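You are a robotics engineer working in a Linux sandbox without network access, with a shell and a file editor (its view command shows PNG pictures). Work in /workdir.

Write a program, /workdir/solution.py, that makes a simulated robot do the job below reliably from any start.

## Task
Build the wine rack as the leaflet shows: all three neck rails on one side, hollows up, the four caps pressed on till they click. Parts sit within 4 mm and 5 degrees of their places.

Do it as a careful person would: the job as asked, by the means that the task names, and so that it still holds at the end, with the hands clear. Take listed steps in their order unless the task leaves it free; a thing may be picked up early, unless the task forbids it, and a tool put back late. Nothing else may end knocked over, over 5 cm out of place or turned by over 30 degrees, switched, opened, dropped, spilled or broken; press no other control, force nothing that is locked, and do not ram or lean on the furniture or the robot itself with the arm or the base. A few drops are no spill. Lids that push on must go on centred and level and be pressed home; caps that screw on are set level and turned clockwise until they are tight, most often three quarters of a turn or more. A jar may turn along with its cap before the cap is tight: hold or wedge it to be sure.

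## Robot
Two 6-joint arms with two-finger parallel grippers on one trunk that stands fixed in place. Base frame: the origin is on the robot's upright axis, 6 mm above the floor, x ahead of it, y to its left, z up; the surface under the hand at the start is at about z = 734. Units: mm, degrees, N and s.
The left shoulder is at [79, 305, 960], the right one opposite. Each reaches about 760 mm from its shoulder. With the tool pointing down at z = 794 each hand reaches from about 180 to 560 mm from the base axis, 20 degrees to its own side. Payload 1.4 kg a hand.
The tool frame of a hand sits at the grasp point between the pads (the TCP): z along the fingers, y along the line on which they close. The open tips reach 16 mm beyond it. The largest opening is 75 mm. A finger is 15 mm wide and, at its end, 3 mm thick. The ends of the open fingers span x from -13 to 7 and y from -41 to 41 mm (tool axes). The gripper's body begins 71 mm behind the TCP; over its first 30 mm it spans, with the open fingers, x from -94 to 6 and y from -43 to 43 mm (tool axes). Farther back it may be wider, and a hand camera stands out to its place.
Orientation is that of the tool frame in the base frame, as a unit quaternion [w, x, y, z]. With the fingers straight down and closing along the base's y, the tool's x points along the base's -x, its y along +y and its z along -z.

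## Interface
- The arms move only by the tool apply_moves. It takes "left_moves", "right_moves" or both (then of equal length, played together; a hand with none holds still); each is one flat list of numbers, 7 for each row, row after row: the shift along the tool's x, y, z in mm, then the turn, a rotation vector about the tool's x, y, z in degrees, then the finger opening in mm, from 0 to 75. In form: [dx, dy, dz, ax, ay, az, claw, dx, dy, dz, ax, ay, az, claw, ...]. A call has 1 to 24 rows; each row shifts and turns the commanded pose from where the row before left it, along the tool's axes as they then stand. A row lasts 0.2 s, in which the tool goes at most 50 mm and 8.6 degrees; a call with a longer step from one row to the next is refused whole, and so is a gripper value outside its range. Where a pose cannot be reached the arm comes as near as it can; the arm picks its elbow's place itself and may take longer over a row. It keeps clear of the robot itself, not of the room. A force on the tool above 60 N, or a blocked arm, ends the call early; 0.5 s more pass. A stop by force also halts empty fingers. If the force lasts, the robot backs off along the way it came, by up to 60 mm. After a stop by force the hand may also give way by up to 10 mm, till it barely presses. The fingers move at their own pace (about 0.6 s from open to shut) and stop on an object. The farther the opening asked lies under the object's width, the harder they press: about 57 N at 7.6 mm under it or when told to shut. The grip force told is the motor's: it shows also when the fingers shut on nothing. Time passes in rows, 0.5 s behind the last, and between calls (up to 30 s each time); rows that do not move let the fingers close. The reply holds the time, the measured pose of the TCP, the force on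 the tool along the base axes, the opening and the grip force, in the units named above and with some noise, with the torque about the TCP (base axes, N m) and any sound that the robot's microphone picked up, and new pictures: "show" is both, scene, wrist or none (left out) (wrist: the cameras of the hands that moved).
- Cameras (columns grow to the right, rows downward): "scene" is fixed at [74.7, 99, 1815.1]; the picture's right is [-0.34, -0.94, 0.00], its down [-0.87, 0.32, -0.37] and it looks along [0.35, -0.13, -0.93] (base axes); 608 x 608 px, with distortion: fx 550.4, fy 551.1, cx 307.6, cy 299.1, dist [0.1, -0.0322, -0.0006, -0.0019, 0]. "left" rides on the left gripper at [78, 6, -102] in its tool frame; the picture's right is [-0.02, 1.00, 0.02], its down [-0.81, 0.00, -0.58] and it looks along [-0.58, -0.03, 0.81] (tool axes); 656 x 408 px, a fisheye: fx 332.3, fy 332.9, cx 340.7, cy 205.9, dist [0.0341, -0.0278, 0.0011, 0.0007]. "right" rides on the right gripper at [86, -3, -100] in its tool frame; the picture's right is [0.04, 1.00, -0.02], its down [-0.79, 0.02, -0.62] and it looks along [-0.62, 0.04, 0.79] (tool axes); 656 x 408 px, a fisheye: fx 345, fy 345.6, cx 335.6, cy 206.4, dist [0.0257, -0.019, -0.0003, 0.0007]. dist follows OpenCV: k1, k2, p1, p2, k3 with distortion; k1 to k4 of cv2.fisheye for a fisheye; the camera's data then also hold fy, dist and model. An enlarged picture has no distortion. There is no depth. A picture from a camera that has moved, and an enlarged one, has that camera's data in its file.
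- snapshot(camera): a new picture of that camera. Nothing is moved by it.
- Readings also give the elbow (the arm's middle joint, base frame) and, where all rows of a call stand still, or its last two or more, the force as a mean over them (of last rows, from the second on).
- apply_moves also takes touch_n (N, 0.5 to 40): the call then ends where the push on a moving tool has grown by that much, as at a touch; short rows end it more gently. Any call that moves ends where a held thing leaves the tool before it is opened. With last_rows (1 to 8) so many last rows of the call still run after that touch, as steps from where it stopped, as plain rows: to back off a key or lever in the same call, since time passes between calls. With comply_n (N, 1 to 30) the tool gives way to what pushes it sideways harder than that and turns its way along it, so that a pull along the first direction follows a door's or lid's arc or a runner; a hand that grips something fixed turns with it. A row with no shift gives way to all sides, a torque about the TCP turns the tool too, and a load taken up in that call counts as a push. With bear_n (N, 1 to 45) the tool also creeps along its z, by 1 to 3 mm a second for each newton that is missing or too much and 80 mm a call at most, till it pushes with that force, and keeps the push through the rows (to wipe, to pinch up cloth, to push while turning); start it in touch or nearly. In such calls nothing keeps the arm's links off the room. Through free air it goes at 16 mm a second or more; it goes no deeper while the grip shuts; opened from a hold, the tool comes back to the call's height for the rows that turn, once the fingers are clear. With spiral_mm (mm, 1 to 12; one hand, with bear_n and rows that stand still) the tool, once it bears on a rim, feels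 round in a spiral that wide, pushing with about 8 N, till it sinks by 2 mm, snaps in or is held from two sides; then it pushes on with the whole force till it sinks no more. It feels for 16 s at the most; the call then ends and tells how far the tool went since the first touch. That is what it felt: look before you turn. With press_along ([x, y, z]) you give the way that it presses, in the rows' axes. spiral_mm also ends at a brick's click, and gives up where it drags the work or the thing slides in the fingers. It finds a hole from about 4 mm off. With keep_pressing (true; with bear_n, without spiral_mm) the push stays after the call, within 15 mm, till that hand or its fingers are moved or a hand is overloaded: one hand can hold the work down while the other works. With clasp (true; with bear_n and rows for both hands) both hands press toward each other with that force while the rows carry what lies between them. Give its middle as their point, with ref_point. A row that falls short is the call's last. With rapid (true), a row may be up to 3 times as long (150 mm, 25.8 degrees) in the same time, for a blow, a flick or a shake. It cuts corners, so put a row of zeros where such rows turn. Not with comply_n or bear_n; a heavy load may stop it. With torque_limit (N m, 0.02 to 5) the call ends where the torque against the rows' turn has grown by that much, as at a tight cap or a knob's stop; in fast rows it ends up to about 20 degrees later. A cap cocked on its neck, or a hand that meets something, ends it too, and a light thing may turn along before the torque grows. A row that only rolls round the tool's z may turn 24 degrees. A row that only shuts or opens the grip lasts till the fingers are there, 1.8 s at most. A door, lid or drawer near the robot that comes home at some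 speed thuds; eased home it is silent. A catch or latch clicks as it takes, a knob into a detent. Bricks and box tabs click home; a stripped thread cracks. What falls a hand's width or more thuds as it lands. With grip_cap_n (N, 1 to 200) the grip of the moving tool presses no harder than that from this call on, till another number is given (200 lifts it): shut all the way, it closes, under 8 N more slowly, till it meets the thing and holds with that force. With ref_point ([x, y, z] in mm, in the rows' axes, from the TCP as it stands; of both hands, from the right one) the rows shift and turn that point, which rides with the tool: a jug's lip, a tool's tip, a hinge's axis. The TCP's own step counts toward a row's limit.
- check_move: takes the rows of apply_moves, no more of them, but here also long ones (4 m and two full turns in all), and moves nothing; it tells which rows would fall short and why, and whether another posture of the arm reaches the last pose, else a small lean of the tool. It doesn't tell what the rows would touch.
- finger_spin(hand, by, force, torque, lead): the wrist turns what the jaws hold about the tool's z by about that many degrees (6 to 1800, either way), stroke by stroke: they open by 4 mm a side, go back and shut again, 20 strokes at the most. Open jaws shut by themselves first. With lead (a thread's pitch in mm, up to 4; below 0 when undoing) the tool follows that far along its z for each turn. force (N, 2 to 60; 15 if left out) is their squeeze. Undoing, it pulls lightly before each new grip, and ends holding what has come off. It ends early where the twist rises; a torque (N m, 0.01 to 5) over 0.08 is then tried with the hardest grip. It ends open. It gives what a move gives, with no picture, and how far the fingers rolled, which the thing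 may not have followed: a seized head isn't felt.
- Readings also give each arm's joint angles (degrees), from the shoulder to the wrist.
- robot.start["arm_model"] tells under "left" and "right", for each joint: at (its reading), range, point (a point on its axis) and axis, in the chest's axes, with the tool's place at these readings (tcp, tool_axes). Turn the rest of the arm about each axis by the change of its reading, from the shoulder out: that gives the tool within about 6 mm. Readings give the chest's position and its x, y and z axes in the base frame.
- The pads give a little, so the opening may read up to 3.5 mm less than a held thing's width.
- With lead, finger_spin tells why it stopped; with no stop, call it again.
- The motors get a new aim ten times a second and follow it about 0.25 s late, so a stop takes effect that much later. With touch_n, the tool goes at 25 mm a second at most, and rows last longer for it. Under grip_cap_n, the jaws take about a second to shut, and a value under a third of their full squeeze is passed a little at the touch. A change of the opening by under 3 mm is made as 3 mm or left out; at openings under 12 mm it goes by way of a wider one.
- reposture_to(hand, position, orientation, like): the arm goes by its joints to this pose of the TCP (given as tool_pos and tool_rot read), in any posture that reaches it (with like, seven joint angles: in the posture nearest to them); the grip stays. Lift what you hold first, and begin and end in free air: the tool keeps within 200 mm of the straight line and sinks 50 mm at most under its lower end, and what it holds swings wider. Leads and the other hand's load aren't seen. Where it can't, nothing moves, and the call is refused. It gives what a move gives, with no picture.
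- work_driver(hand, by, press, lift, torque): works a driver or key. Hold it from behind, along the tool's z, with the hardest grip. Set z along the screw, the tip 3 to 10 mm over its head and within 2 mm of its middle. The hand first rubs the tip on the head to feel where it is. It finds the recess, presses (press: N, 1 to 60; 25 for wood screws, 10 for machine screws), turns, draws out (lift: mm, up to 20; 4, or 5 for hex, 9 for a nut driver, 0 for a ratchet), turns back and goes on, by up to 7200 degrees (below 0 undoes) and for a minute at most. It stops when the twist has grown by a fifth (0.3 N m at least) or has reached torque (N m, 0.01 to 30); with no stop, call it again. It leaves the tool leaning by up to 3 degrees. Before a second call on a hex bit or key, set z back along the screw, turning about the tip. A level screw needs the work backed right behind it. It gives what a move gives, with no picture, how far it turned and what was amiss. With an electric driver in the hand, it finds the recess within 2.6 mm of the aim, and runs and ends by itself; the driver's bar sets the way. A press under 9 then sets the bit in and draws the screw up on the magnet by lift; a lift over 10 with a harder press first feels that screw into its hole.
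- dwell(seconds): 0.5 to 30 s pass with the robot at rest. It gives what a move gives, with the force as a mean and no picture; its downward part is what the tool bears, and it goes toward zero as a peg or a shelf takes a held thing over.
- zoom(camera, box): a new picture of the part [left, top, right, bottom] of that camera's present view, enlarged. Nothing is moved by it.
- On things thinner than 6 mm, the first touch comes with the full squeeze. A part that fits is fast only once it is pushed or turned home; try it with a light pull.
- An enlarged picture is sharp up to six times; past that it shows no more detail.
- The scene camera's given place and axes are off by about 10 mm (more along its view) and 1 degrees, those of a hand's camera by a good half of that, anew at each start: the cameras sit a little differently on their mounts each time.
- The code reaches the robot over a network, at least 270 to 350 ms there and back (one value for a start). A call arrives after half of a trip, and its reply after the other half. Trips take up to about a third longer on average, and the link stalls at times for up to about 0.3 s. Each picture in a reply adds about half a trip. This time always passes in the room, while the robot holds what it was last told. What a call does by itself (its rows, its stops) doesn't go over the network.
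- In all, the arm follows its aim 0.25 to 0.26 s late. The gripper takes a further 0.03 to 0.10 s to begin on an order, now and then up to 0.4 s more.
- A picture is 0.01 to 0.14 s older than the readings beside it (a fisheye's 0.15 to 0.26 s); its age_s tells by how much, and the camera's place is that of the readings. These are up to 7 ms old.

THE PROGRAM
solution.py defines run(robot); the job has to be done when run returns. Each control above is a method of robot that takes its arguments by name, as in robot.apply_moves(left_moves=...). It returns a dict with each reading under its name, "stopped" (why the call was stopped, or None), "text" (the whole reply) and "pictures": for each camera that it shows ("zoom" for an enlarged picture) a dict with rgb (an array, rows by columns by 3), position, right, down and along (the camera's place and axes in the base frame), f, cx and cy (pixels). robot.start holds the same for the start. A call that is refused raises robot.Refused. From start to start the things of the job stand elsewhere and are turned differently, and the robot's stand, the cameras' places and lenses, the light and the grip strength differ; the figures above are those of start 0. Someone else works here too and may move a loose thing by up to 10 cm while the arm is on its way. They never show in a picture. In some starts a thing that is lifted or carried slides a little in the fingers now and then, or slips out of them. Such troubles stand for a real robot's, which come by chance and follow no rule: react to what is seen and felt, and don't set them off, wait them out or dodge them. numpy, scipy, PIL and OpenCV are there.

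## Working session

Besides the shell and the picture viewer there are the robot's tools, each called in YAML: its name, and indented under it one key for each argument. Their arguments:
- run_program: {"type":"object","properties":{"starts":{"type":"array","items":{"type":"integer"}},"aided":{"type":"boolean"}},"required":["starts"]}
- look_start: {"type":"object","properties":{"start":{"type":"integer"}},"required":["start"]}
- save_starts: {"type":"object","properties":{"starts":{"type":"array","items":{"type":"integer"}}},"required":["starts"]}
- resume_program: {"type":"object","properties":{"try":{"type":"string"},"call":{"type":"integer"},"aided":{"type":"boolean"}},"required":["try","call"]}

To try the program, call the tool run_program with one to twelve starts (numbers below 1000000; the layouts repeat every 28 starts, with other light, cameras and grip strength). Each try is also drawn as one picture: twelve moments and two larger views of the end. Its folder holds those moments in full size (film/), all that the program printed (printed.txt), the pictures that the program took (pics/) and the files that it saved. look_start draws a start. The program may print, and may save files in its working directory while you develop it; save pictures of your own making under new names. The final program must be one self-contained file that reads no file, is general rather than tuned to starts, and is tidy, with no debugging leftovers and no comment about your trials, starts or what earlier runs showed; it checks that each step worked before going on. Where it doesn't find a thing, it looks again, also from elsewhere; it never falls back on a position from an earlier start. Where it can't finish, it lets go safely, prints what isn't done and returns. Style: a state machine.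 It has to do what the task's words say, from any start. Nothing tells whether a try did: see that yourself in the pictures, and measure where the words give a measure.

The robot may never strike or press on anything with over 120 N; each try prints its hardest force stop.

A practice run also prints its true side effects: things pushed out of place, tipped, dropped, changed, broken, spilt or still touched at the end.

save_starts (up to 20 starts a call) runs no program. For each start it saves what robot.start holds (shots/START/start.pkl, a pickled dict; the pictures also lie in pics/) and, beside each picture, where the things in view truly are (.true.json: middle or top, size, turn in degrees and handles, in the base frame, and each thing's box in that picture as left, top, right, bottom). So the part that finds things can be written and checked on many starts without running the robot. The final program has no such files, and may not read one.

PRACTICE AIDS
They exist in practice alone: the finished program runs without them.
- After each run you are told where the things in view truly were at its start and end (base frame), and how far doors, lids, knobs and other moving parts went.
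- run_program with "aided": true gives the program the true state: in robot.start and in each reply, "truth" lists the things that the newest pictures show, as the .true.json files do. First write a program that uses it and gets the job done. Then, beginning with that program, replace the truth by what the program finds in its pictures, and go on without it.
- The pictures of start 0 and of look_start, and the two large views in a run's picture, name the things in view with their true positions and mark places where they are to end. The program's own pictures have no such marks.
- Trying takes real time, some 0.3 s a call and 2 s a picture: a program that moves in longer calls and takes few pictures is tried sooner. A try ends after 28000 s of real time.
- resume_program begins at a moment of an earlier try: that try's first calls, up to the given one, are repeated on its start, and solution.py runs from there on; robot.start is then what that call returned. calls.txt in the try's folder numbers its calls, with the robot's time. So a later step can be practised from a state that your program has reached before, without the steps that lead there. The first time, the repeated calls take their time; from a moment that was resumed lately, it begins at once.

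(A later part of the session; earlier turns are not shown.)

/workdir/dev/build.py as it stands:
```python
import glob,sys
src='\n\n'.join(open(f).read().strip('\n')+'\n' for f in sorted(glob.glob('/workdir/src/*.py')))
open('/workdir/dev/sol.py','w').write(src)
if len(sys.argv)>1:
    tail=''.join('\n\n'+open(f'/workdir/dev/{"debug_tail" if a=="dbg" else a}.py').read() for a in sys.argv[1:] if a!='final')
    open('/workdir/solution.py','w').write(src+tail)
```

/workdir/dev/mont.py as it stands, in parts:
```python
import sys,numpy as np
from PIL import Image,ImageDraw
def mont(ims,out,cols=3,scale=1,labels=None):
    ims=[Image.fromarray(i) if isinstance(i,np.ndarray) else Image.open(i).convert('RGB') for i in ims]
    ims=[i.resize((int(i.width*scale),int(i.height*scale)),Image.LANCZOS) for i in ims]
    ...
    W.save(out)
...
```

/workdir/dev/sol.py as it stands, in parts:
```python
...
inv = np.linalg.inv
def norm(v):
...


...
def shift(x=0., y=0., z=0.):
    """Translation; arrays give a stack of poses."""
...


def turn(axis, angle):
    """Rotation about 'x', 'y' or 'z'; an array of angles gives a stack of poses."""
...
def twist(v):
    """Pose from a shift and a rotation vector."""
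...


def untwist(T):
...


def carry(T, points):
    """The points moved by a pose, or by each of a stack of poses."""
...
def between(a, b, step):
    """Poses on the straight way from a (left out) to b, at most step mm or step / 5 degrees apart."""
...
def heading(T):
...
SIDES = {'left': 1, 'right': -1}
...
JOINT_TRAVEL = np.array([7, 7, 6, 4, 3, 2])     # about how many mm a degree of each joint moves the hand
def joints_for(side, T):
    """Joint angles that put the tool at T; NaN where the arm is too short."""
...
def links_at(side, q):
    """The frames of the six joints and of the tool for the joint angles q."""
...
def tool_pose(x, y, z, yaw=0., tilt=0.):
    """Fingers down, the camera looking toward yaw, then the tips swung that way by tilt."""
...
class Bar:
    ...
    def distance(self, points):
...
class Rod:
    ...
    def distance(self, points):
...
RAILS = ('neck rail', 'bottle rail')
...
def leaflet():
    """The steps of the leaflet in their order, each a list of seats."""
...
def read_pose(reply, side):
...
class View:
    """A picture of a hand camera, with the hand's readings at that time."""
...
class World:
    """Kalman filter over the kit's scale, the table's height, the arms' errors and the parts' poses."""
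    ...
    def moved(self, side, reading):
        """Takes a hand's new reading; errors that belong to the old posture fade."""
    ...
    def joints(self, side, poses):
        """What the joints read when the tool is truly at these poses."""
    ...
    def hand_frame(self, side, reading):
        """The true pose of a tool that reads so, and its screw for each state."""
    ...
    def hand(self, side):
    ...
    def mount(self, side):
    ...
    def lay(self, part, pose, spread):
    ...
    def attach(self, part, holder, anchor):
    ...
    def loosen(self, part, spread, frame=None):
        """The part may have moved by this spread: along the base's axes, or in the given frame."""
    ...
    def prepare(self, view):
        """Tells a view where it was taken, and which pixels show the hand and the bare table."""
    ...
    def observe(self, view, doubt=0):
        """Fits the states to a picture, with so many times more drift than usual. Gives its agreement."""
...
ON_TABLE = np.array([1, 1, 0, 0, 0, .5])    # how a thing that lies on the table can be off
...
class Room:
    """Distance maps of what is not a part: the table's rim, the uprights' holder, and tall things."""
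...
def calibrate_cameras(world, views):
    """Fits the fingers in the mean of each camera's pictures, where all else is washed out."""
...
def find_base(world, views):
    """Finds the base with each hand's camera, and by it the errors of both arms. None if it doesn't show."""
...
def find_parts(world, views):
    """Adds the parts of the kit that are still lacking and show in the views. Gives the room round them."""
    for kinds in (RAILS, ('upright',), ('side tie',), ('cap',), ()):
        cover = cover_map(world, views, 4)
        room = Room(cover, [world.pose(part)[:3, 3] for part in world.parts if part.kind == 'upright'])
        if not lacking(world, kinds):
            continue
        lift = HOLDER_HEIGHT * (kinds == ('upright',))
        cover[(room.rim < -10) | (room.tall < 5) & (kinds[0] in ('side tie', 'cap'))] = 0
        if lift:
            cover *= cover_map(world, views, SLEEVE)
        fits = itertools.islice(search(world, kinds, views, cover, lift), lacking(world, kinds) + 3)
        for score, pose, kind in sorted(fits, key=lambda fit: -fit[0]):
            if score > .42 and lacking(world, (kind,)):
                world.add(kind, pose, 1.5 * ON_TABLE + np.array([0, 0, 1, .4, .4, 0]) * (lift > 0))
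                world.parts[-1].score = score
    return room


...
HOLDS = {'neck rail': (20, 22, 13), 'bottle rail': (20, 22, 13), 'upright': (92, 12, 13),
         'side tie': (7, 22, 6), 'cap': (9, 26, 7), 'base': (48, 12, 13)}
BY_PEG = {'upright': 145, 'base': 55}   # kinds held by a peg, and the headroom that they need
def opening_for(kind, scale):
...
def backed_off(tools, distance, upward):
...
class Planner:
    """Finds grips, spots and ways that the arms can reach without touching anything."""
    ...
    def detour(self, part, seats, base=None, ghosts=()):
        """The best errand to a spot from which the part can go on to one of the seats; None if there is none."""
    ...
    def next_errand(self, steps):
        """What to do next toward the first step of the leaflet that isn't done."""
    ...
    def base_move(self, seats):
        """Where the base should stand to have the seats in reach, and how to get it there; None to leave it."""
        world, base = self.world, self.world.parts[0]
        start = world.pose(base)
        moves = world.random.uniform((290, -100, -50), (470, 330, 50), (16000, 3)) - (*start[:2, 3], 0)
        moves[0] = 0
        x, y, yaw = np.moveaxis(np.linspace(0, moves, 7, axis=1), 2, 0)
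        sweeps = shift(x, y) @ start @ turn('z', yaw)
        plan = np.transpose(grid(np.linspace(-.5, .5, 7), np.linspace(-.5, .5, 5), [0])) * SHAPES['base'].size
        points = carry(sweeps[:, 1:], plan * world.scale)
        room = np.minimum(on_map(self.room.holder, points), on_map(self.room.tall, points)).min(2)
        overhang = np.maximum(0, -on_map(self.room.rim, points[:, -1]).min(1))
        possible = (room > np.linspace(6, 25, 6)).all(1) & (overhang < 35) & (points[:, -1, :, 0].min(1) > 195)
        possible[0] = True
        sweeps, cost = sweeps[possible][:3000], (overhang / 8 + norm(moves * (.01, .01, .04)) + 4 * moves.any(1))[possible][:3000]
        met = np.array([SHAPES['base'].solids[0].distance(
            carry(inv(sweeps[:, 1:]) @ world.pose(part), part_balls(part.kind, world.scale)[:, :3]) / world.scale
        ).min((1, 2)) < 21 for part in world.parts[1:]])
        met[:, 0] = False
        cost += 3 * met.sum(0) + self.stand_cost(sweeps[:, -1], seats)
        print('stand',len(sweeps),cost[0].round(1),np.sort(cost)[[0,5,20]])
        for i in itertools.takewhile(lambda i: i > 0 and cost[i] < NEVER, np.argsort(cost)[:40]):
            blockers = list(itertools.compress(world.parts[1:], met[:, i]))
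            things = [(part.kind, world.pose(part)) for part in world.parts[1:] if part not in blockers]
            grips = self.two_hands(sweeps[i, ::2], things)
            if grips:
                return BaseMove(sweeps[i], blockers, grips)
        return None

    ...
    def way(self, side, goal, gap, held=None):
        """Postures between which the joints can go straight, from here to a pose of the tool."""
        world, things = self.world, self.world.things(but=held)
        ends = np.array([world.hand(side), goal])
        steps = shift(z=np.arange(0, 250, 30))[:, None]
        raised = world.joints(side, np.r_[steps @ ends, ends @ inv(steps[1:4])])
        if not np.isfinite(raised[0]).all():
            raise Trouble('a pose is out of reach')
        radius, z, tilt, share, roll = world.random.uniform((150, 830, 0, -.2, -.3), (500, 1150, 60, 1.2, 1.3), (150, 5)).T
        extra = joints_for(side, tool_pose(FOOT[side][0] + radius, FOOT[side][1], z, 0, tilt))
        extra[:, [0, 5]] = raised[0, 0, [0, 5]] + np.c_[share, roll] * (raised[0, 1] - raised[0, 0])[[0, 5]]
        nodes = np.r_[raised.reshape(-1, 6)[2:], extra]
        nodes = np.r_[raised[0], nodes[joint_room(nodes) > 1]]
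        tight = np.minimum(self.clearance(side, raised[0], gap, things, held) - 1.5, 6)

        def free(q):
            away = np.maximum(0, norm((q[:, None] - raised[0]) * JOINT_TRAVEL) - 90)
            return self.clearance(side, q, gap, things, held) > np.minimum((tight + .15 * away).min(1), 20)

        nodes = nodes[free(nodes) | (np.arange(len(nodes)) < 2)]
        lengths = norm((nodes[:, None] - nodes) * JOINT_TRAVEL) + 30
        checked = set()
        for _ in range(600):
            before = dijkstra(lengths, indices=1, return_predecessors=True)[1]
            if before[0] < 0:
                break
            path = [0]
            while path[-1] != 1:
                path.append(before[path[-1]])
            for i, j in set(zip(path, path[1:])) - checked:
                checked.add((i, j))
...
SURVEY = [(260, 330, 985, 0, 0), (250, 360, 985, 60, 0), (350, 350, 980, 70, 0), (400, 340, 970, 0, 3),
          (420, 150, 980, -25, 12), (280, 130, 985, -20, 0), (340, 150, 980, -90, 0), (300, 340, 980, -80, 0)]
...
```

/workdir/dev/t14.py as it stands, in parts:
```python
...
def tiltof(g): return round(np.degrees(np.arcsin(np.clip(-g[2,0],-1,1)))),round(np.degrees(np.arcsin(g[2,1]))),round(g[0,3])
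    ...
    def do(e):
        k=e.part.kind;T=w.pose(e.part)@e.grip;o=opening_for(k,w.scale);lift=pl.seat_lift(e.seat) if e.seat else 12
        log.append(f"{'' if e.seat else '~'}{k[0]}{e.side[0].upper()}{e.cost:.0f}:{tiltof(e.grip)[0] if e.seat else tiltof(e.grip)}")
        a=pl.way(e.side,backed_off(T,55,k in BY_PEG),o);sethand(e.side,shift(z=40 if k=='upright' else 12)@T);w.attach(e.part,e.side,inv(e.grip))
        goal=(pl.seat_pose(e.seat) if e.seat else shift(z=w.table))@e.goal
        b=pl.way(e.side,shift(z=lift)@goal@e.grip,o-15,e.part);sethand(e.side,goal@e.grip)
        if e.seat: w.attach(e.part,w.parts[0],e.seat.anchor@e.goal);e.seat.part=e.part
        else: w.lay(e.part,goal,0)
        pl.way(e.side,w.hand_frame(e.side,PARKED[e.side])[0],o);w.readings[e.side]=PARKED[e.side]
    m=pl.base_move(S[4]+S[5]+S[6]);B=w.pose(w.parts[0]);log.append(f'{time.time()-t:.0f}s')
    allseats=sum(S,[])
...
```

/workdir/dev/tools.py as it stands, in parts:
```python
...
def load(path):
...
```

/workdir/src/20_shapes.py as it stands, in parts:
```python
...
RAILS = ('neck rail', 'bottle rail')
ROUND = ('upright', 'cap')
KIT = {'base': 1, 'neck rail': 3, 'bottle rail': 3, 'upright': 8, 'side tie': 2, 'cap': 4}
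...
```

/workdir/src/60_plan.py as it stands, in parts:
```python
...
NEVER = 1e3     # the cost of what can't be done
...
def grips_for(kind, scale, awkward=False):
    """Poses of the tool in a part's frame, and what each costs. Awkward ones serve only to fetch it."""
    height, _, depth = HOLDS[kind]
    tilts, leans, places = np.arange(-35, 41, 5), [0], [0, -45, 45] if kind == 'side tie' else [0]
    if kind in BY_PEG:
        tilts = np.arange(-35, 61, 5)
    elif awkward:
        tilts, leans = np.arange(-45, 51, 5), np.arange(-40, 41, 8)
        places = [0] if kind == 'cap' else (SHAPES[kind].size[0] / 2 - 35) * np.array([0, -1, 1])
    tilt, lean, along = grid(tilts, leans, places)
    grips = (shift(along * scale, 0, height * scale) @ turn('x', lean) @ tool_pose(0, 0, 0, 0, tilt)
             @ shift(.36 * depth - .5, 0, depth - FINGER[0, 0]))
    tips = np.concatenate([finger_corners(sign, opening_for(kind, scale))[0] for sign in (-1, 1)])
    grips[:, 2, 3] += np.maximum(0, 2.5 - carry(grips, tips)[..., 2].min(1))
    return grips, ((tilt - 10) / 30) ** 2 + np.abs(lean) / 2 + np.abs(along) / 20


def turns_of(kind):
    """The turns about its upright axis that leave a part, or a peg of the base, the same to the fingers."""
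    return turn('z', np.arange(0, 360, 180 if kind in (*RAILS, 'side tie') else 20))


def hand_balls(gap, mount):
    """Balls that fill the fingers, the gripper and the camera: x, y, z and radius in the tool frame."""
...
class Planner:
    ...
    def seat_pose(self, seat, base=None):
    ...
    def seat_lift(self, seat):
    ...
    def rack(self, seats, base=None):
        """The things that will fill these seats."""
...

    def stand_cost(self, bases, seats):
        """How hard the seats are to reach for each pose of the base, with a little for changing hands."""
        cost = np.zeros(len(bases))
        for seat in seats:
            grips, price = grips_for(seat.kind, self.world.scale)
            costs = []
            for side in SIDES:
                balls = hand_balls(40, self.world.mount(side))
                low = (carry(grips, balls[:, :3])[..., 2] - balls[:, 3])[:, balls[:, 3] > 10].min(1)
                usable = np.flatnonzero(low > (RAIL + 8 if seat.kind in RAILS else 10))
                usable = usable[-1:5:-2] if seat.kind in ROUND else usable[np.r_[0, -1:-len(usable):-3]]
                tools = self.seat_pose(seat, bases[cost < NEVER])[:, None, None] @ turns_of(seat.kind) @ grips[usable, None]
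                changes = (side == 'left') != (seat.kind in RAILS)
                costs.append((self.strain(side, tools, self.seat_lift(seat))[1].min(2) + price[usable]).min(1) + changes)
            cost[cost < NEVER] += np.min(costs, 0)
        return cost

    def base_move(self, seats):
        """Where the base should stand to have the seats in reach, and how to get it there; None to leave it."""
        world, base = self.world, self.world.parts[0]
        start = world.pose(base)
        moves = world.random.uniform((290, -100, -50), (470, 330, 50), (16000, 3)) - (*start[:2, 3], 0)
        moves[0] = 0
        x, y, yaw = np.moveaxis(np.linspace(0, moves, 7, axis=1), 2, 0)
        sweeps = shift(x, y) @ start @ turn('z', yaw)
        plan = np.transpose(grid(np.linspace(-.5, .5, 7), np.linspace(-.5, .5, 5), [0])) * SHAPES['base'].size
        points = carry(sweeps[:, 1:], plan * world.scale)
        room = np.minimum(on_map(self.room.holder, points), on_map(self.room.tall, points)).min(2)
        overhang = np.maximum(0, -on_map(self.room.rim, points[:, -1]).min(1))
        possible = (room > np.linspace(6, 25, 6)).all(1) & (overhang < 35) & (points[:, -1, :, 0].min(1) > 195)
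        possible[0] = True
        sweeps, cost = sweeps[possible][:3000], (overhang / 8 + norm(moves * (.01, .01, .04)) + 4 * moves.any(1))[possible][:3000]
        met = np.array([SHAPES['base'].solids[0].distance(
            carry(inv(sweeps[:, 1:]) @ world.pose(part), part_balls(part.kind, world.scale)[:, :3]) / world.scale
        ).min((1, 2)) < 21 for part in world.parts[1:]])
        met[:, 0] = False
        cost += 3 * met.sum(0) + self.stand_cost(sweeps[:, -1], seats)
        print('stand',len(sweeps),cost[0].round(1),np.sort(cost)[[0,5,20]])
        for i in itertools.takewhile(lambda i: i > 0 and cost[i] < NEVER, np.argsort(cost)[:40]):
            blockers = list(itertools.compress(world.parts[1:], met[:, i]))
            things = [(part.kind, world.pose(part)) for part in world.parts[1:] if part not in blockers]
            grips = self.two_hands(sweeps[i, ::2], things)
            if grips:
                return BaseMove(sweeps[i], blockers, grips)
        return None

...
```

```bash
cd /workdir && python - <<'EOF'
p='src/60_plan.py';s=open(p).read()
s=s.replace("[0], [0, -45, 45] if kind == 'side tie' else [0]","[0], [0, -45, 45] if kind in BARS else [0]")
s=s.replace("""    grips = (shift(along * scale, 0, height * scale)""","""    height = height - 7 * (kind in RAILS) * (np.abs(along) == 45)     # under a hollow
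    grips = (shift(along * scale, 0, height * scale)""")
s=s.replace("180 if kind in (*RAILS, 'side tie') else 20","180 if kind in BARS else 20")
a=s.index("    def stand_cost");b=s.index("    def base_move")
s=s[:a]+'''    def stand_cost(self, bases, steps):
        """How hard the top seats are to reach for each pose of the base, with a little for changing hands."""
        cost = np.zeros(len(bases))
        for k, seat in ((k, seat) for k in (-2, -3, -1) for seat in steps[k]):
            grips, price = grips_for(seat.kind, self.world.scale)
            tools = (self.seat_pose(seat, np.eye(4)) @ turns_of(seat.kind)[:, None] @ grips).reshape(-1, 4, 4)
            costs = []
            for side in SIDES:
                balls = hand_balls(40, self.world.mount(side))
                room = self.world.distance(carry(tools, balls[:, :3]), self.rack(sum(steps[:k], []), np.eye(4)))
                fit = np.flatnonzero((room - balls[:, 3]).min(1) > 5)
                fit = fit[np.resize(grips[:, 0, 2] > .15, len(tools))[fit] | (seat.kind in BARS)][::-2]
                strain = self.strain(side, bases[cost < NEVER, None] @ tools[fit], self.seat_lift(seat))[1]
                costs.append((strain + np.resize(price, len(tools))[fit]).min(1) + ((side == 'left') != (seat.kind in RAILS)))
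            cost[cost < NEVER] += np.min(costs, 0)
        return cost

'''+s[b:]
s=s.replace("def base_move(self, seats):","def base_move(self, steps):").replace("self.stand_cost(sweeps[:, -1], seats)","self.stand_cost(sweeps[:, -1], steps)").replace("[:3000], (over","[:1500], (over").replace("[possible][:3000]","[possible][:1500]")
open(p,'w').write(s)
p='dev/t14.py';s=open(p).read()
s=s.replace("pl.base_move(S[4]+S[5]+S[6])","pl.base_move(S)").replace("{tiltof(e.grip)[0] if e.seat else tiltof(e.grip)}","{str(tiltof(e.grip)[0])+'*'*int(abs(e.grip[0,3])>20) if e.seat else tiltof(e.grip)}")
open(p,'w').write(s)
EOF
python dev/build.py && cd dev && (timeout 570 python t14.py 0 1 2 3 4 5 6 7 > /tmp/a.txt 2>&1 & timeout 570 python t14.py 8 9 12 14 17 19 23 26 > /tmp/b.txt 2>&1; wait; cat /tmp/a.txt /tmp/b.txt)
```

```text
0  EXC NameError("name 'BARS' is not defined") [17, 1210, 1178, 961]
1  EXC NameError("name 'BARS' is not defined") [17, 1210, 1178, 961]
2  EXC NameError("name 'BARS' is not defined") [17, 1210, 1178, 961]
3  EXC NameError("name 'BARS' is not defined") [17, 1210, 1178, 961]
4  EXC NameError("name 'BARS' is not defined") [17, 1210, 1178, 961]
5  EXC NameError("name 'BARS' is not defined") [17, 1210, 1178, 961]
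6  EXC NameError("name 'BARS' is not defined") [17, 1210, 1178, 961]
7  EXC NameError("name 'BARS' is not defined") [17, 1210, 1178, 961]
8  EXC NameError("name 'BARS' is not defined") [17, 1210, 1178, 961]
9  EXC NameError("name 'BARS' is not defined") [17, 1210, 1178, 961]
12  EXC NameError("name 'BARS' is not defined") [17, 1210, 1178, 961]
14  EXC NameError("name 'BARS' is not defined") [17, 1210, 1178, 961]
17  EXC NameError("name 'BARS' is not defined") [17, 1210, 1178, 961]
19  EXC NameError("name 'BARS' is not defined") [17, 1210, 1178, 961]
23  EXC NameError("name 'BARS' is not defined") [17, 1210, 1178, 961]
26  EXC NameError("name 'BARS' is not defined") [17, 1210, 1178, 961]
```

```bash
cd /workdir && sed -i "s/^ROUND = ('upright', 'cap')/BARS, ROUND = (*RAILS, 'side tie'), ('upright', 'cap')/" src/20_shapes.py && python dev/build.py && cd dev && (timeout 570 python t14.py 0 1 2 3 4 5 6 7 > /tmp/a.txt 2>&1 & timeout 570 python t14.py 8 9 12 14 17 19 23 26 > /tmp/b.txt 2>&1; wait; cat /tmp/a.txt /tmp/b.txt | sed 's/ u[LR][0-9]:[0-9]*//g')
```

```text
stand 1500 1000.0 [11.35 12.25 13.06]
0 18 4s move [446. -85.] 172 -> [396. -77.] 156 [] | bL5:20 nL3:5 bL3:20* nL1:15 ~bL8:(10, 8, 5) bL3:35* nL2:25 sR5:30 sR7:15* cR3:40 cR1:25 cR1:15 cL6:40
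stand 1500 1000.0 [16.94 18.27 20.58]
1 16 5s move [612. -10.] 11 -> [361.  26.] 146 ['cap', 'cap'] ~cR0:(10, 0, -3) ~cL0:(10, 0, -2) | nL2:0 bL2:0 nL0:10 bL2:10 nL1:25 ~bL12:(0, -8, 89) bL0:25 sR2:30 sR3:25 cR3:40 cR1:20 cR1:35 cL2:30
stand 1500 1001.1 [16.28 18.45 19.86]
2 4s move [445.  78.] 176 -> [361.  87.] 142 [] | ~cL3:(35, 0, 3) ~cL9:(49, 8, -7) bL2:0 nL2:0 nL0:5 bL0:5 EXC Trouble('no bottle rail can be brought to its place') [25, 1171]
stand 1500 1002.0 [10.25 10.72 11.2 ]
3 22 5s move [405.  87.] 84 -> [360.  57.] 117 [] | ~cR10:(43, 16, -8) nL2:0 bL2:0 nL0:10 bL0:5 nL4:25 bL1:20 sR2:35 sR0:20 ~cR1:(10, 0, -4) cL1:25 cR1:25 cR1:30 cR3:40
stand 1500 1003.3 [18.18 19.52 20.04]
4 22 4s move [403. 187.] 177 -> [349. 166.] 9 [] | ~sR3:(5, 0, -3) ~cL1:(30, 0, -5) ~cL1:(40, 0, -7) nL2:0 bL3:0 nL0:5 bL1:10 nL1:20 ~bL7:(44, -8, -5) bL0:15 sL3:40 sR1:35 cL3:20 cL2:35 cL2:25 cR1:25
stand 1500 1003.1 [20.88 21.25 23.71]
5 17 4s move [407.  87.] 82 -> [331.  74.] 103 ['cap'] ~cL0:(10, 0, -1) | ~sR6:(0, 8, -2) ~cR15:(40, -24, -6) nL1:0 bL1:0 nL1:15 bL0:5 nL5:40 bL2:20 sL3:35* sR1:30 cL1:25 cR3:40 cR1:25 cR2:35
stand 1500 1000.0 [ 9.26  9.7  10.78]
6 13 4s move [475.   1.] 170 -> [408.  -4.] 138 [] | ~cR18:(44, -24, -7) bL3:5 nL3:5 bL1:15 nL1:15 bL3:25 ~nL10:(5, -16, -4) nL2:25 sR1:30 sR1:25 cR1:40 cR1:25 cR2:35 cR1:20
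stand 1500 1002.7 [24.89 26.85 29.12]
7 20 4s move [516.  -7.] 83 -> [437.  -8.] 106 ['bottle rail', 'cap'] ~bL1:(10, 0, 5) ~cR0:(10, 0, -3) | nL4:20 bL2:10 nL4:25* ~bL10:(14, 16, 5) bL0:10 ~nL10:(5, -8, -4) nL5:40* ~bL24:(11, -40, -5) bL3:25* sR4:35* sR1:25 cL4:40 cR2:30 cR2:40 cR1:25
stand 1500 1003.5 [20.82 22.04 23.83]
8 20 4s move [472.  31.] 72 -> [409.  22.] 112 ['side tie'] ~sR1:(5, 0, -3) | ~cR3:(40, 0, -7) ~cR4:(45, 0, -7) nL4:10 bL1:0 nL1:20 bL1:15 ~nL22:(18, -24, -104) nL2:40 ~bL6:(25, -8, -5) bL1:25 sL5:40* sR0:30 cL1:30 cR2:35 cR1:25 cR2:40
stand 1500 1000.0 [17.58 19.57 21.93]
9 16 3s move [433.  86.] 158 -> [350.  73.] 168 [] | bL2:0 nL2:0 bL1:20 nL3:5 ~bL11:(19, -16, -5) bL2:25 nL1:20 ~sR5:(30, 0, -6) sR4:40* sR2:25 ~cR5:(5, 0, -3) cL4:30 cR2:40 cR3:35 cR4:40
stand 1500 1000.0 [11.04 12.72 14.17]
12 14 4s move [431.  69.] 173 -> [373.  75.] 125 [] | ~cL1:(40, 0, -7) ~cR10:(43, 16, -8) nL2:0 bL2:0 nL1:5 bL1:5 nL1:20 bL1:15 sR3:35 sR1:25 cL1:20 cR1:25 cR1:40 cR1:20
stand 1500 1002.3 [15.34 15.41 15.66]
14 24 5s move [389. 312.] 87 -> [354. 225.] 118 [] | ~cL0:(10, 0, -4) ~cL0:(15, 0, -4) ~cL1:(35, 0, -7) nL2:0 bL3:0 nL0:5 bL0:5 nL2:25 bL7:-20* sL0:15 sL1:30 cL1:30 cL1:25 cL1:20 cL4:-30
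stand 1500 1002.4 [15.22 15.98 16.34]
17 22 5s move [399. 217.] 87 -> [343. 170.] 110 ['cap'] ~cL0:(5, 0, -3) | ~cL1:(15, 0, 3) nL3:5 bL2:0 nL1:10 bL0:5 nL4:25 bL1:20 sL0:20 sR2:30 cL1:25 cL1:20 cR2:40 cL4:30
stand 1025 18.8 [18.84 23.37 26.26]
19 3s | ~cL0:(15, 0, -4) ~cL1:(40, 0, -7) nL2:0 bL1:0 nL1:5 bL0:5 ~nL21:(-30, -8, -95) EXC Trouble('there is no clear way for the arm') [25, 13, 1274]
stand 1500 1005.6 [26.03 27.55 30.05]
23 4s move [547.  58.] 90 -> [368.  44.] 100 ['neck rail', 'cap'] EXC AttributeError("'NoneType' object has no attribute 'part'") [21, 9]
stand 1500 1013.0 [16.73 17.58 18.82]
26 4s move [423. 150.] 109 -> [338. 133.] 102 [] | ~cL14:(40, 24, -6) nL1:0 bL1:0 nL1:5 bL1:5 ~nL16:(-30, 0, 100) EXC Trouble('there is no clear way for the arm') [25, 13, 1274]
```

```bash
cd /workdir/dev && cat > t18.py <<'EOF'
from tools import *
for n in (28,31,35):
    st,D=pickle.load(open(f'/workdir/runs/009_start{n}/data.pkl','rb'))
    for side,sign in list(SIDES.items())[:1+(n==28)]:
        prev=joints_for(side,read_pose(st,side))
        for pose,d in zip(SURVEY,[d for d in D if d[0]==side]):
            qc=joints_for(side,tool_pose(*pose*np.array([1,sign,1,sign,1])));qr=joints_for(side,read_pose(d[1],side))
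            print(n,side[0],(qc-prev).round(0),(qc-qr).round(2),d[1][side+'_force'],d[1][side+'_wrist_torque']);prev=qc
print(d[1]['text'])
EOF
python t18.py
```

```text
28 l [ -6. -12.   7.   6.   1.  -6.] [-0.14  0.04 -0.02  0.21 -0.03 -0.14] [1.3, 0.3, 0.5] [-0.01, -0.02, -0.01]
28 l [ 18.  -3.   2.   0.  -0. -42.] [ 0.12 -0.06 -0.03  0.32  0.02 -0.04] [2.6, -0.6, 1.8] [0.0, -0.02, -0.01]
28 l [ -8.  18. -18.  -1.  -0. -18.] [-0.11  0.21 -0.38  0.45 -0.15 -0.22] [-2.9, -1.0, -1.4] [0.01, 0.0, -0.02]
28 l [-11.  13. -14.  -1.   0.  59.] [-0.1   0.24 -0.27  0.24  0.1   0.24] [-4.7, -0.2, -2.0] [0.03, 0.04, 0.0]
28 l [-29.   3.  -6.  -5.   0.  -4.] [-0.2   0.17 -0.08 -0.18 -0.23 -0.26] [-3.1, 1.2, -1.4] [-0.04, 0.03, -0.07]
28 l [-13. -15.  19.   8.  -0. -18.] [ 0.04 -0.19  0.13  0.16  0.05  0.01] [-0.3, -0.6, -0.1] [-0.03, -0.04, 0.0]
28 l [ 1.  5. -4. -0.  0. 71.] [ 0.22  0.06 -0.25  0.21  0.11  0.22] [1.3, -0.9, -0.2] [-0.03, 0.02, 0.0]
28 l [ 34. -20.  22.  -2.   0.  24.] [ 0.3   0.13 -0.17  0.33  0.36  0.44] [2.3, 0.7, 0.9] [0.04, 0.01, 0.04]
28 r [-10.  -3.  -3.   6.   0. -10.] [-0.21 -0.03 -0.01 -0.18 -0.03 -0.21] [-2.4, -0.2, -1.1] [0.01, 0.03, -0.02]
28 r [-18.  -3.   2.   0.   0.  42.] [-0.07  0.04 -0.06  0.23 -0.14 -0.07] [2.6, -0.6, 0.7] [-0.01, -0.01, 0.01]
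28 r [  8.  18. -18.  -1.   0.  18.] [ 0.02  0.22 -0.17  0.2   0.04  0.38] [-3.1, 1.0, -1.7] [0.0, 0.01, 0.02]
28 r [ 11.  13. -14.  -1.  -0. -59.] [-0.04 -0.25  0.28 -0.16 -0.13 -0.15] [-3.5, -0.1, -0.9] [-0.01, -0.01, 0.01]
28 r [29.  3. -6. -5. -0.  4.] [-0.05  0.3  -0.94  0.54  0.17  0.02] [-7.3, -3.6, -3.0] [0.0, 0.05, 0.03]
28 r [ 13. -15.  19.   8.   0.  18.] [ 0.07  0.12 -0.42  0.34  0.1   0.11] [2.5, 2.1, 0.9] [0.05, 0.0, -0.03]
28 r [ -1.   5.  -4.  -0.  -0. -71.] [-0.12  0.08 -0.4   0.45 -0.09 -0.28] [1.4, 1.7, -0.1] [-0.03, -0.02, -0.03]
28 r [-34. -20.  22.  -2.  -0. -24.] [-0.05  0.06 -0.2   0.26 -0.5  -0.19] [2.5, -0.4, 0.3] [-0.02, -0.02, -0.03]
31 l [-19. -11.   5.   6.   0. -19.] [-0.33  0.08 -0.1   0.22 -0.26 -0.44] [0.6, -0.1, -1.2] [-0.01, -0.01, -0.06]
31 l [ 18.  -3.   2.   0.  -0. -42.] [-0.05 -0.07  0.12  0.06  0.01 -0.21] [-0.1, 0.1, 0.2] [0.04, 0.01, -0.04]
31 l [ -8.  18. -18.  -1.  -0. -18.] [-0.38  0.07 -0.22 -0.29 -0.14 -0.74] [-2.9, -0.7, -0.3] [0.0, 0.02, 0.01]
31 l [-11.  13. -14.  -1.   0.  59.] [-0.03  0.1   0.09 -0.1  -0.01  0.08] [-3.7, 0.0, -0.3] [0.02, 0.0, 0.01]
31 l [-29.   3.  -6.  -5.   0.  -4.] [ 0.53  0.77 -0.88  0.13 -0.07  0.34] [2.4, -0.3, 0.7] [-0.01, 0.01, 0.03]
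31 l [-13. -15.  19.   8.  -0. -18.] [-0.11  0.99 -1.55  0.76 -0.16 -0.26] [2.1, -0.1, 0.6] [0.0, -0.01, -0.03]
31 l [ 1.  5. -4. -0.  0. 71.] [-0.06  0.02 -0.24  0.33 -0.02 -0.06] [0.6, -1.0, 0.9] [0.02, 0.0, 0.02]
31 l [ 34. -20.  22.  -2.   0.  24.] [-0.49 -0.34  0.79  0.03  0.05 -0.35] [2.0, 1.1, 0.6] [0.05, -0.03, 0.0]
35 l [ 53. -26.  26.  -0.   0.  52.] [ 0.26  0.19 -0.38  0.35  0.44  0.6 ] [-3.1, -0.3, -2.9] [0.06, -0.01, 0.02]
35 l [ 18.  -3.   2.   0.  -0. -42.] [ 0.18 -0.04  0.13 -0.11  0.11 -0.08] [3.0, 0.3, 1.4] [0.03, 0.04, 0.01]
35 l [ -8.  18. -18.  -1.  -0. -18.] [-0.56  0.18 -0.34  0.19 -0.11 -0.35] [-2.6, -0.8, -1.6] [0.03, -0.07, -0.03]
35 l [-11.  13. -14.  -1.   0.  59.] [-0.35 -0.1   0.03  0.05 -0.    0.11] [-3.6, 0.2, -1.4] [0.03, 0.02, 0.01]
35 l [-29.   3.  -6.  -5.   0.  -4.] [-0.32 -0.17  0.09 -0.03 -0.11 -0.16] [-3.9, 1.0, -1.6] [-0.04, -0.04, 0.01]
35 l [-13. -15.  19.   8.  -0. -18.] [-0.35 -0.1  -0.35  0.24 -0.1  -0.5 ] [3.3, -1.5, 2.2] [0.05, -0.03, -0.02]
35 l [ 1.  5. -4. -0.  0. 71.] [-0.11  0.22 -0.39  0.19  0.11  0.05] [-1.2, 0.4, -0.9] [-0.01, 0.0, -0.01]
35 l [ 34. -20.  22.  -2.   0.  24.] [-0.33  0.03  0.12 -0.08  0.09 -0.36] [2.2, -0.1, 1.3] [0.04, 0.01, 0.01]
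clock: 24.3
left_tool_pos: [300.2, 341.7, 980.7]
left_tool_rot: [0.0, 0.643, 0.766, 0.001]
left_force: [2.2, -0.1, 1.3]
left_mean force: [3.6, 0.33, 1.59]
left_wrist_torque: [0.04, 0.01, 0.01]
left_finger_gap: 75.0
left_grip_force: 0.1
left_joint angles: [0.4, -5.4, 0.0, 109.5, 75.7, 90.1, -79.6]
left_elbow: [54.9, 300.0, 1223.0]
right_tool_pos: [110.3, -443.8, 999.8]
right_tool_rot: [0.003, 0.574, 0.819, -0.003]
right_force: [-0.4, 0.7, -0.1]
right_mean force: [0.0, 0.12, 0.19]
right_wrist_torque: [-0.01, -0.01, 0.0]
right_finger_gap: 75.0
right_grip_force: 0.1
right_joint angles: [-70.5, -16.8, 0.0, 114.2, 82.1, 90.1, -0.4]
right_elbow: [41.0, -246.9, 1213.0]
left joints allow a turn about the tool's z of: [30.0, -210.0]
chest position: [-0.1, 0.1, 960.0]
chest axes: [[1.0, 0.0, 0.0], [0.0, 1.0, 0.0], [0.0, 0.0, 1.0]]
```

```bash
cd /workdir && python - <<'EOF'
p='src/60_plan.py';s=open(p).read()
s=s.replace("""        raised = world.joints(side, np.r_[steps @ ends, ends @ inv(steps[1:4])])
""","""        aside = shift(*world.random.uniform((-90, -90, 0), (90, 90, 70), (40, 3)).T)[:, None]
        raised = world.joints(side, np.r_[steps @ ends, ends @ inv(steps[1:4]), aside @ ends])
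""")
s=s.replace("""        print('stand',len(sweeps),cost[0].round(1),np.sort(cost)[[0,5,20]])
""","")
s=s.replace("for _ in range(600):","for _ in range(2000):")
open(p,'w').write(s)
p='src/50_find.py';s=open(p).read()
s=s.replace("                world.parts[-1].score = score\n","")
open(p,'w').write(s)
EOF
cat > src/70_arms.py <<'EOF'
# ---------------------------------------------------------------- driving the arms

class Trouble(Exception):
    """A step did not go as planned."""


def miss(a, b):
    """How far two poses are apart: mm, with a degree counting as two."""
    return norm(untwist(inv(a) @ b) * (1, 1, 1, 2, 2, 2))


class Arms:
    """Sends rows to the robot, and keeps track of what each hand was told and what it reads."""

    def __init__(self, robot, world):
        self.robot, self.world, self.reply = robot, world, robot.start
        self.command = dict(world.readings)
        self.opening = {side: 75. for side in SIDES}

    def gap(self, side):
        return self.reply[side + '_finger_gap']

    def force(self, side):
        return np.array(self.reply.get(side + '_mean force', self.reply[side + '_force']))

    def send(self, paths, rest=2, **options):
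        """Leads the command of each given hand through its poses, one to a row."""
        rows = {}
        for side, poses in paths.items():
            poses = [self.command[side], *poses]
            steps = [untwist(inv(a) @ b) for a, b in zip(poses, poses[1:])] + [np.zeros(6)] * rest
            rows[side] = np.c_[steps, np.full(len(steps), self.opening[side])]
            self.command[side] = poses[-1]
        for chunk in np.array_split(np.arange(len(steps)), -(-len(steps) // 24)):
            self.reply = self.robot.apply_moves(
                **{side + '_moves': rows[side][chunk].ravel().tolist() for side in rows}, **options)
            for side in SIDES:
                self.world.moved(side, read_pose(self.reply, side))
            why = self.reply['stopped'] or ('out of reach' in self.reply['text'] and 'a pose was out of reach')
            if why:
                self.command.update({side: self.world.readings[side] for side in paths})
                raise Trouble(why)

    def reading_at(self, side, poses):
        """What a tool reads when it truly is at these poses."""
        q = self.world.joints(side, poses)
        if not np.isfinite(q).all():
            raise Trouble('a pose is out of reach')
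        return links_at(side, q)[6]

    def follow(self, side, postures):
        """Takes the joints through these postures, halting briefly at each."""
        rows = []
        for a, b in zip(postures, postures[1:]):
            n = int(max(np.abs(b - a) @ JOINT_TRAVEL / 32, np.abs(b - a).sum() / 8)) + 2
            rows += [*np.linspace(a, b, n + 1)[1:], b]
        poses = links_at(side, np.array(rows))[6]
        self.send({side: [*between(self.command[side], poses[0], 40), *poses[1:]]})

    def move(self, side, goal, step=10):
        """Moves a hand's command by what is left to the goal, in rows of this step."""
        left = inv(self.world.readings[side]) @ self.reading_at(side, goal)
        self.send({side: between(self.command[side], self.command[side] @ left, step)})

    def steer(self, side, goal, tolerance=1.2):
        """Moves again and again, as the joints' friction leaves each move a little short."""
        for _ in range(5):
            if miss(self.world.hand(side), goal) > tolerance:
                self.move(side, goal)

    def relax(self, *sides):
        """Tells the hands to stay where they are, so that they stop pushing."""
        for side in sides:
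            self.send({side: between(self.command[side], self.world.readings[side], 5)})

    def set_fingers(self, opening, *sides):
        self.opening.update(dict.fromkeys(sides, float(opening)))
        self.send({side: [] for side in sides}, rest=4)

    def view(self, side):
        """What the hand's camera shows, once the arm is at rest."""
        self.send({side: []}, show='wrist')
        return View(side, self.reply['pictures'][side], self.reply)
EOF
cat > src/80_job.py <<'EOF'
# ---------------------------------------------------------------- the job

# Hand poses for the first look round, for the left hand: x, y, z, yaw, tilt.
SURVEY = [(260, 330, 985, 0, 0), (250, 360, 985, 60, 0), (350, 350, 980, 70, 0), (400, 340, 970, 0, 3),
          (420, 150, 980, -25, 12), (280, 130, 985, -20, 0), (340, 150, 980, -90, 0), (300, 340, 980, -80, 0)]
LOOKOUTS = {side: [tool_pose(*np.multiply(pose, (1, sign, 1, sign, 1))) for pose in SURVEY]
            for side, sign in SIDES.items()}
PARKED = {side: tool_pose(110, 445 * sign, 1000, 70 * sign) for side, sign in SIDES.items()}


def flat(pose, z):
    """The pose laid level at this height."""
    return shift(*pose[:2, 3], z) @ turn('z', heading(pose))


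class Job:
    """The state machine. Each state is a method that does its step, checks it and gives the next state."""

    def __init__(self, robot):
        self.world = World({side: read_pose(robot.start, side) for side in SIDES})
        self.arms = Arms(robot, self.world)
        self.steps = leaflet()
        self.seats = sum(self.steps, [])
        self.planner = self.base = self.base_move = self.errand = None

    def run(self, state):
        while state:
            try:
                state = state()
            except Trouble as trouble:
                print('Trouble', trouble)
                state = None

    # ------------------------------------------------------------ helpers

    def look(self, side):
        view = self.arms.view(side)
        self.world.prepare(view)
        return self.world.observe(view)

    def travel(self, side, goal, held=None):
        self.arms.follow(side, self.planner.way(side, goal, self.arms.gap(side), held))

    def park(self, side):
        if miss(self.world.readings[side], PARKED[side]) > 20:
            self.travel(side, self.world.hand_frame(side, PARKED[side])[0])

    def reach_for(self, side, part, grip):
        """Brings the open hand before a part and looks at it."""
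        self.arms.set_fingers(opening_for(part.kind, self.world.scale), side)
        self.travel(side, backed_off(self.world.pose(part) @ grip, 50, part.kind in BY_PEG))
        self.world.loosen(part, ON_TABLE)
        length, share = self.look(side)[part]
        if share < .4:
            raise Trouble(f'the {part.kind} is not where it was')

    def straddle(self, side, part, grip):
        for distance, tolerance in ((50, 4), (30, 2), (8, 2), (0, 1.2)):
            self.arms.steer(side, backed_off(self.world.pose(part) @ grip, distance, part.kind in BY_PEG), tolerance)

    def goal(self):
        """The pose in which the errand leaves its part."""
        seat = self.errand.seat
        return (self.planner.seat_pose(seat) if seat else shift(z=self.world.table)) @ self.errand.goal

    def over_goal(self, height):
        """The pose of the hand that holds the part so high over its goal."""
        return shift(z=height) @ self.goal() @ inv(self.world.pose(self.errand.part)) @ self.world.hand(self.errand.side)

    def height(self):
        return self.world.pose(self.errand.part)[2, 3] - self.goal()[2, 3]

    # ------------------------------------------------------------ states

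    def survey(self):
        arms, world, views = self.arms, self.world, []
        arms.send({'right': between(arms.command['right'], PARKED['right'], 40)})
        for side in SIDES:
            for pose in LOOKOUTS[side]:
                arms.send({side: between(arms.command[side], pose, 40)})
                views.append(arms.view(side))
            for pose in (LOOKOUTS[side][0], PARKED[side]):
                arms.send({side: between(arms.command[side], pose, 40)})
        readings = dict(world.readings)
        calibrate_cameras(world, views)
        self.base = find_base(world, views)
        if not self.base:
            raise Trouble('the base does not show')
        self.planner = Planner(world, find_parts(world, views))
        for view in views:
            world.observe(view)
        for side in SIDES:
            world.moved(side, readings[side])
        self.base_move = self.planner.base_move(self.steps)
        return self.choose

    def choose(self):
        planner, move = self.planner, self.base_move
        if all(seat.part for seat in self.seats):
            return self.finish
        if not move:
            self.errand = planner.next_errand(self.steps)
        elif move.blockers:
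            part, stand = move.blockers.pop(), move.sweep[-1]
            ghosts = planner.rack(self.seats, stand) + [('base', pose) for pose in move.sweep]
            self.errand = planner.detour(part, [seat for seat in self.seats if seat.kind == part.kind], stand, ghosts)
        else:
            return self.slide_base
        return self.reach

    def slide_base(self):
        arms, world, base, (sweep, grips) = self.arms, self.world, self.base, (self.base_move.sweep, self.base_move.grips)
        for side in SIDES:
            self.reach_for(side, base, grips[side])
            self.straddle(side, base, grips[side])
        arms.set_fingers(0, *SIDES)
        poses = np.array(between(world.pose(base), flat(sweep[-1], world.table), 8))
        arms.send({side: arms.reading_at(side, poses @ grips[side]) for side in SIDES})
        arms.relax(*SIDES)
        arms.set_fingers(opening_for('base', world.scale), *SIDES)
        world.lay(base, poses[-1], 6 * ON_TABLE)
        for side in SIDES:
            arms.move(side, shift(z=50) @ world.hand(side))
            self.look(side)
        self.base_move = None
        return self.choose

    def reach(self):
        side = self.errand.side
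        self.park(*set(SIDES) - {side})
        self.reach_for(side, self.errand.part, self.errand.grip)
        return self.grasp

    def grasp(self):
        arms, world, side, part, grip = self.arms, self.world, self.errand.side, self.errand.part, self.errand.grip
        self.straddle(side, part, grip)
        arms.set_fingers(0, side)
        if arms.gap(side) < .7 * HOLDS[part.kind][1]:
            raise Trouble(f'the fingers missed the {part.kind}')
        error = untwist(inv(world.hand(side)) @ world.pose(part) @ grip)
        world.attach(part, side, twist(error * (1, 0, 1, 0, 1, 0)) @ inv(grip))
        lean = abs(np.degrees(np.arcsin(grip[2, 1])))
        world.loosen(part, (1.5, .3 + lean / 10, 1.5, .5 + lean / 2, 2, .5), world.hand(side))
        arms.move(side, shift(z=40 if part.kind in BY_PEG else 12) @ world.hand(side), 6)
        self.look(side)
        return self.carry

    def carry(self):
        side, part, seat = self.errand.side, self.errand.part, self.errand.seat
        self.travel(side, self.over_goal(self.planner.seat_lift(seat) if seat else 12), part)
        self.world.loosen(part, (1, .1, 1, .2, 1.5, .2), self.world.hand(side))
        self.look(side)
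        return self.insert if seat else self.set_down

    def set_down(self):
        side = self.errand.side
        self.arms.steer(side, self.over_goal(5))
        self.arms.move(side, self.over_goal(-1.5), 3)
        return self.release

    def insert(self):
        arms, side, seat = self.arms, self.errand.side, self.errand.seat
        top = seat.depth * self.world.scale
        arms.steer(side, self.over_goal(top + 7), 2)
        arms.steer(side, self.over_goal(top + 3), 1)
        self.look(side)
        arms.steer(side, self.over_goal(top + 2), .8)
        lag = inv(self.world.readings[side]) @ arms.command[side]
        for height in np.linspace(top - 7, -2, round(top / 12) + 1):
            goal = arms.reading_at(side, self.over_goal(height)) @ lag
            arms.send({side: between(arms.command[side], goal, 3)})
            if self.height() > height + 8:
                raise Trouble(f'the {seat.kind} does not go on')
        self.world.loosen(self.base, ON_TABLE)
        self.world.loosen(self.errand.part, (1, .1, 1, .2, 1.5, .2), self.world.hand(side))
        self.look(side)
        return self.release

    def release(self):
        arms, world, side, part, seat = self.arms, self.world, self.errand.side, self.errand.part, self.errand.seat
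        arms.relax(side)
        arms.set_fingers(max(arms.gap(side) + 8, opening_for(part.kind, world.scale)), side)
        if seat:
            world.attach(part, self.base, seat.anchor @ self.errand.goal)
            world.loosen(part, (.3, .3, 1, .2, .2, .1))
            world.loosen(self.base, ON_TABLE)
            seat.part = part
        else:
            world.lay(part, flat(world.pose(part), world.table), 2 * ON_TABLE)
        arms.move(side, backed_off(world.hand(side), 25, seat or part.kind in BY_PEG))
        self.look(side)
        return self.choose

    def finish(self):
        for side in SIDES:
            self.park(side)


def run(robot):
    job = Job(robot)
    job.run(job.survey)
EOF
cat > dev/debug_tail.py <<'EOF'
# ================= DEBUG TAIL (not part of the final program)
import pickle as _pk, zlib as _zl, time as _tm, traceback as _tb, os as _os
RESUME = None
STOP = None
np.set_printoptions(suppress=True, precision=1, linewidth=200, floatmode='fixed')
_D = dict(n=0, job=None, rec=[], t0=_tm.time(), save=True)
_real_run = run
def _f(v): return '[' + ' '.join(f'{x:.1f}' for x in v) + ']'
class _Rec:
    def __init__(s, robot): s.robot, s.start, s.Refused = robot, robot.start, robot.Refused
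    def __getattr__(s, name):
        def call(**kw):
            try: r = getattr(s.robot, name)(**kw)
            finally: _D['n'] += 1
            _D['rec'].append((_D['n'], name, kw, {**r, 'pictures': {k: {a: b for a, b in p.items() if a != 'rgb'} for k, p in r.get('pictures', {}).items()}}))
            odd = [l for l in r['text'].split('\n') if not l.startswith(('clock', 'left_', 'right_', 'chest', 'left joints', 'right joints', 'picture')) and 'pics/' not in l]
            j = _D['job']; msg = ''
            for side in SIDES:
                if side + '_moves' in kw:
                    w = j.world; old = w.readings[side]; w.readings[side] = read_pose(r, side)
                    msg += f" {side[0]}{len(kw[side + '_moves']) // 7} gap{r[side + '_finger_gap']} F{_f(r.get(side + '_mean force', r[side + '_force']))}"
                    try:
                        e = j.errand
                        if e and e.side == side and e.part in w.parts:
                            if e.part.holder == side: msg += ' goal' + _f(untwist(inv(j.goal()) @ w.pose(e.part)))
                            elif e.part.holder == 'table': msg += ' grip' + _f(untwist(inv(w.pose(e.part) @ e.grip) @ w.hand(side)))
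                    except Exception as ex: msg += repr(ex)
                    w.readings[side] = old
            print(f"  {_D['n']}{msg}", *odd, r['stopped'] or '')
            return r
        return call
_observe = World.observe
def _obs(w, view, *a, **k):
    j = _D['job']; hand = lambda: w.hand_frame(view.side, view.reading)[0]
    watch = [p for p in ([j.base] + ([j.errand.part] if j.errand else [])) if p in w.parts] if j and j.planner else []
    before = [inv(hand()) @ w.pose(p) for p in watch]
    A = _observe(w, view, *a, **k)
    if watch: print('    see', *(f"{p.kind}({A[p][0]:.0f},{A[p][1]:.2f}){_f(untwist(inv(b) @ inv(hand()) @ w.pose(p)))}" for p, b in zip(watch, before)),
                    'low:', *(f'{p.kind[0]}{w.parts.index(p)}({l:.0f},{s:.2f})' for p, (l, s) in A.items() if l > 60 and s < .5), f's{w.scale:.4f}')
    return A
World.observe = _obs
def _dump(job, name):
    robot, reply = job.arms.robot, job.arms.reply
    job.arms.robot, job.arms.reply = None, {**reply, 'pictures': {}}
    room = job.planner.room
    if not _os.path.exists('room.pkl'): open('room.pkl', 'wb').write(_zl.compress(_pk.dumps(room.__dict__)))
    job.planner.room = None
    class P(_pk.Pickler):
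        def persistent_id(s, o): return o.__name__ if isinstance(o, type) and globals().get(o.__name__) is o and o.__module__ == Job.__module__ else None
    with open(f"ck{_D['n']:04d}_{name}.pkl", 'wb') as f: P(f).dump(job.__dict__)
    job.arms.robot, job.arms.reply, job.planner.room = robot, reply, room
def _load(path):
    class U(_pk.Unpickler):
        def persistent_load(s, name): return globals()[name]
    job = Job.__new__(Job); job.__dict__ = U(open(path, 'rb')).load()
    job.planner.room = Room.__new__(Room); job.planner.room.__dict__ = _pk.loads(_zl.decompress(open(_os.path.dirname(path) + '/room.pkl', 'rb').read()))
    return job
class _Stop(BaseException): pass
def _state(name):
    f = getattr(Job, name)
    def g(job, *a):
        _D['job'] = job; e = job.errand; done = sum(bool(s.part) for s in job.seats)
        info = f"{e.side} {e.part.kind} cost {e.cost:.0f} tilt {np.degrees(np.arcsin(-e.grip[2, 0])):.0f} lean {np.degrees(np.arcsin(e.grip[2, 1])):.0f} at {_f(e.grip[:3, 3])} from {_f(job.world.pose(e.part)[:3, 3])} to {'seat' if e.seat else 'spot'} {_f(job.goal()[:3, 3])}" if e and name == 'reach' else ''
        print(f"{name.upper()} #{_D['n']} done {done} t{_tm.time() - _D['t0']:.0f} {info}", *a, flush=True)
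        if _D['save'] and job.planner and name in ('choose', 'grasp', 'insert', 'press', 'search', 'recover', 'set_down', 'inspect', 'finish'): _dump(job, name)
        if STOP and STOP(job, name, done): raise _Stop
        try: return f(job, *a)
        except Trouble as t:
            print('TROUBLE', t, [x.name for x in _tb.extract_tb(t.__traceback__)][1:]); raise
    setattr(Job, name, g)
_names = list(Job.__dict__)
for _n in _names[_names.index('survey'):]:
    if not _n.startswith('_'): _state(_n)
def run(robot):
    robot = _Rec(robot)
    try:
        if RESUME:
            job = _D['job'] = _load(RESUME); fresh = Job(robot)
            for a, b in ((job, fresh), (job.arms, fresh.arms), (job.world, fresh.world)): a.__dict__ = {**b.__dict__, **a.__dict__}
            job.arms.robot = robot; _D['n'] = int(RESUME.split('/ck')[1][:4])
            job.run(getattr(job, RESUME.split('/ck')[1][5:-4]))
        else: _real_run(robot)
    except _Stop: print('STOPPED')
    except Exception: print('CRASH', _tb.format_exc())
    if _D['save']:
        _pk.dump(({**robot.start, 'pictures': {}}, _D['rec']), open('rec.pkl', 'wb'))
        print(f"END t{_tm.time() - _D['t0']:.0f} cpu{_tm.process_time():.0f}" + '\n' * 3000)
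EOF
cat > dev/build.py <<'EOF'
"""build.py            -> dev/sol.py only
build.py final      -> solution.py
build.py dbg [RESUME=path] [STOP=expr of job,name,done]"""
import glob,sys
src='\n\n'.join(open(f).read().strip('\n')+'\n' for f in sorted(glob.glob('/workdir/src/*.py')))
tail=open('/workdir/dev/debug_tail.py').read()
open('/workdir/dev/sol.py','w').write(src)
open('/workdir/dev/soldbg.py','w').write(src+'\n\n'+tail)
for a in sys.argv[2:]:
    k,v=a.split('=',1)
    if k=='RESUME': tail=tail.replace('RESUME = None',f"RESUME = '/workdir/runs/{v}'")
    if k=='STOP': tail=tail.replace('STOP = None',f'STOP = lambda job, name, done: {v}')
    if k=='EXTRA': src+='\n\n'+open(v).read()
if len(sys.argv)>1: open('/workdir/solution.py','w').write(src if sys.argv[1]=='final' else src+'\n\n'+tail)
EOF
python dev/build.py dbg 'STOP=name=="choose" and done>=8' && python -c "import solution"
```

```text
(no output)
```

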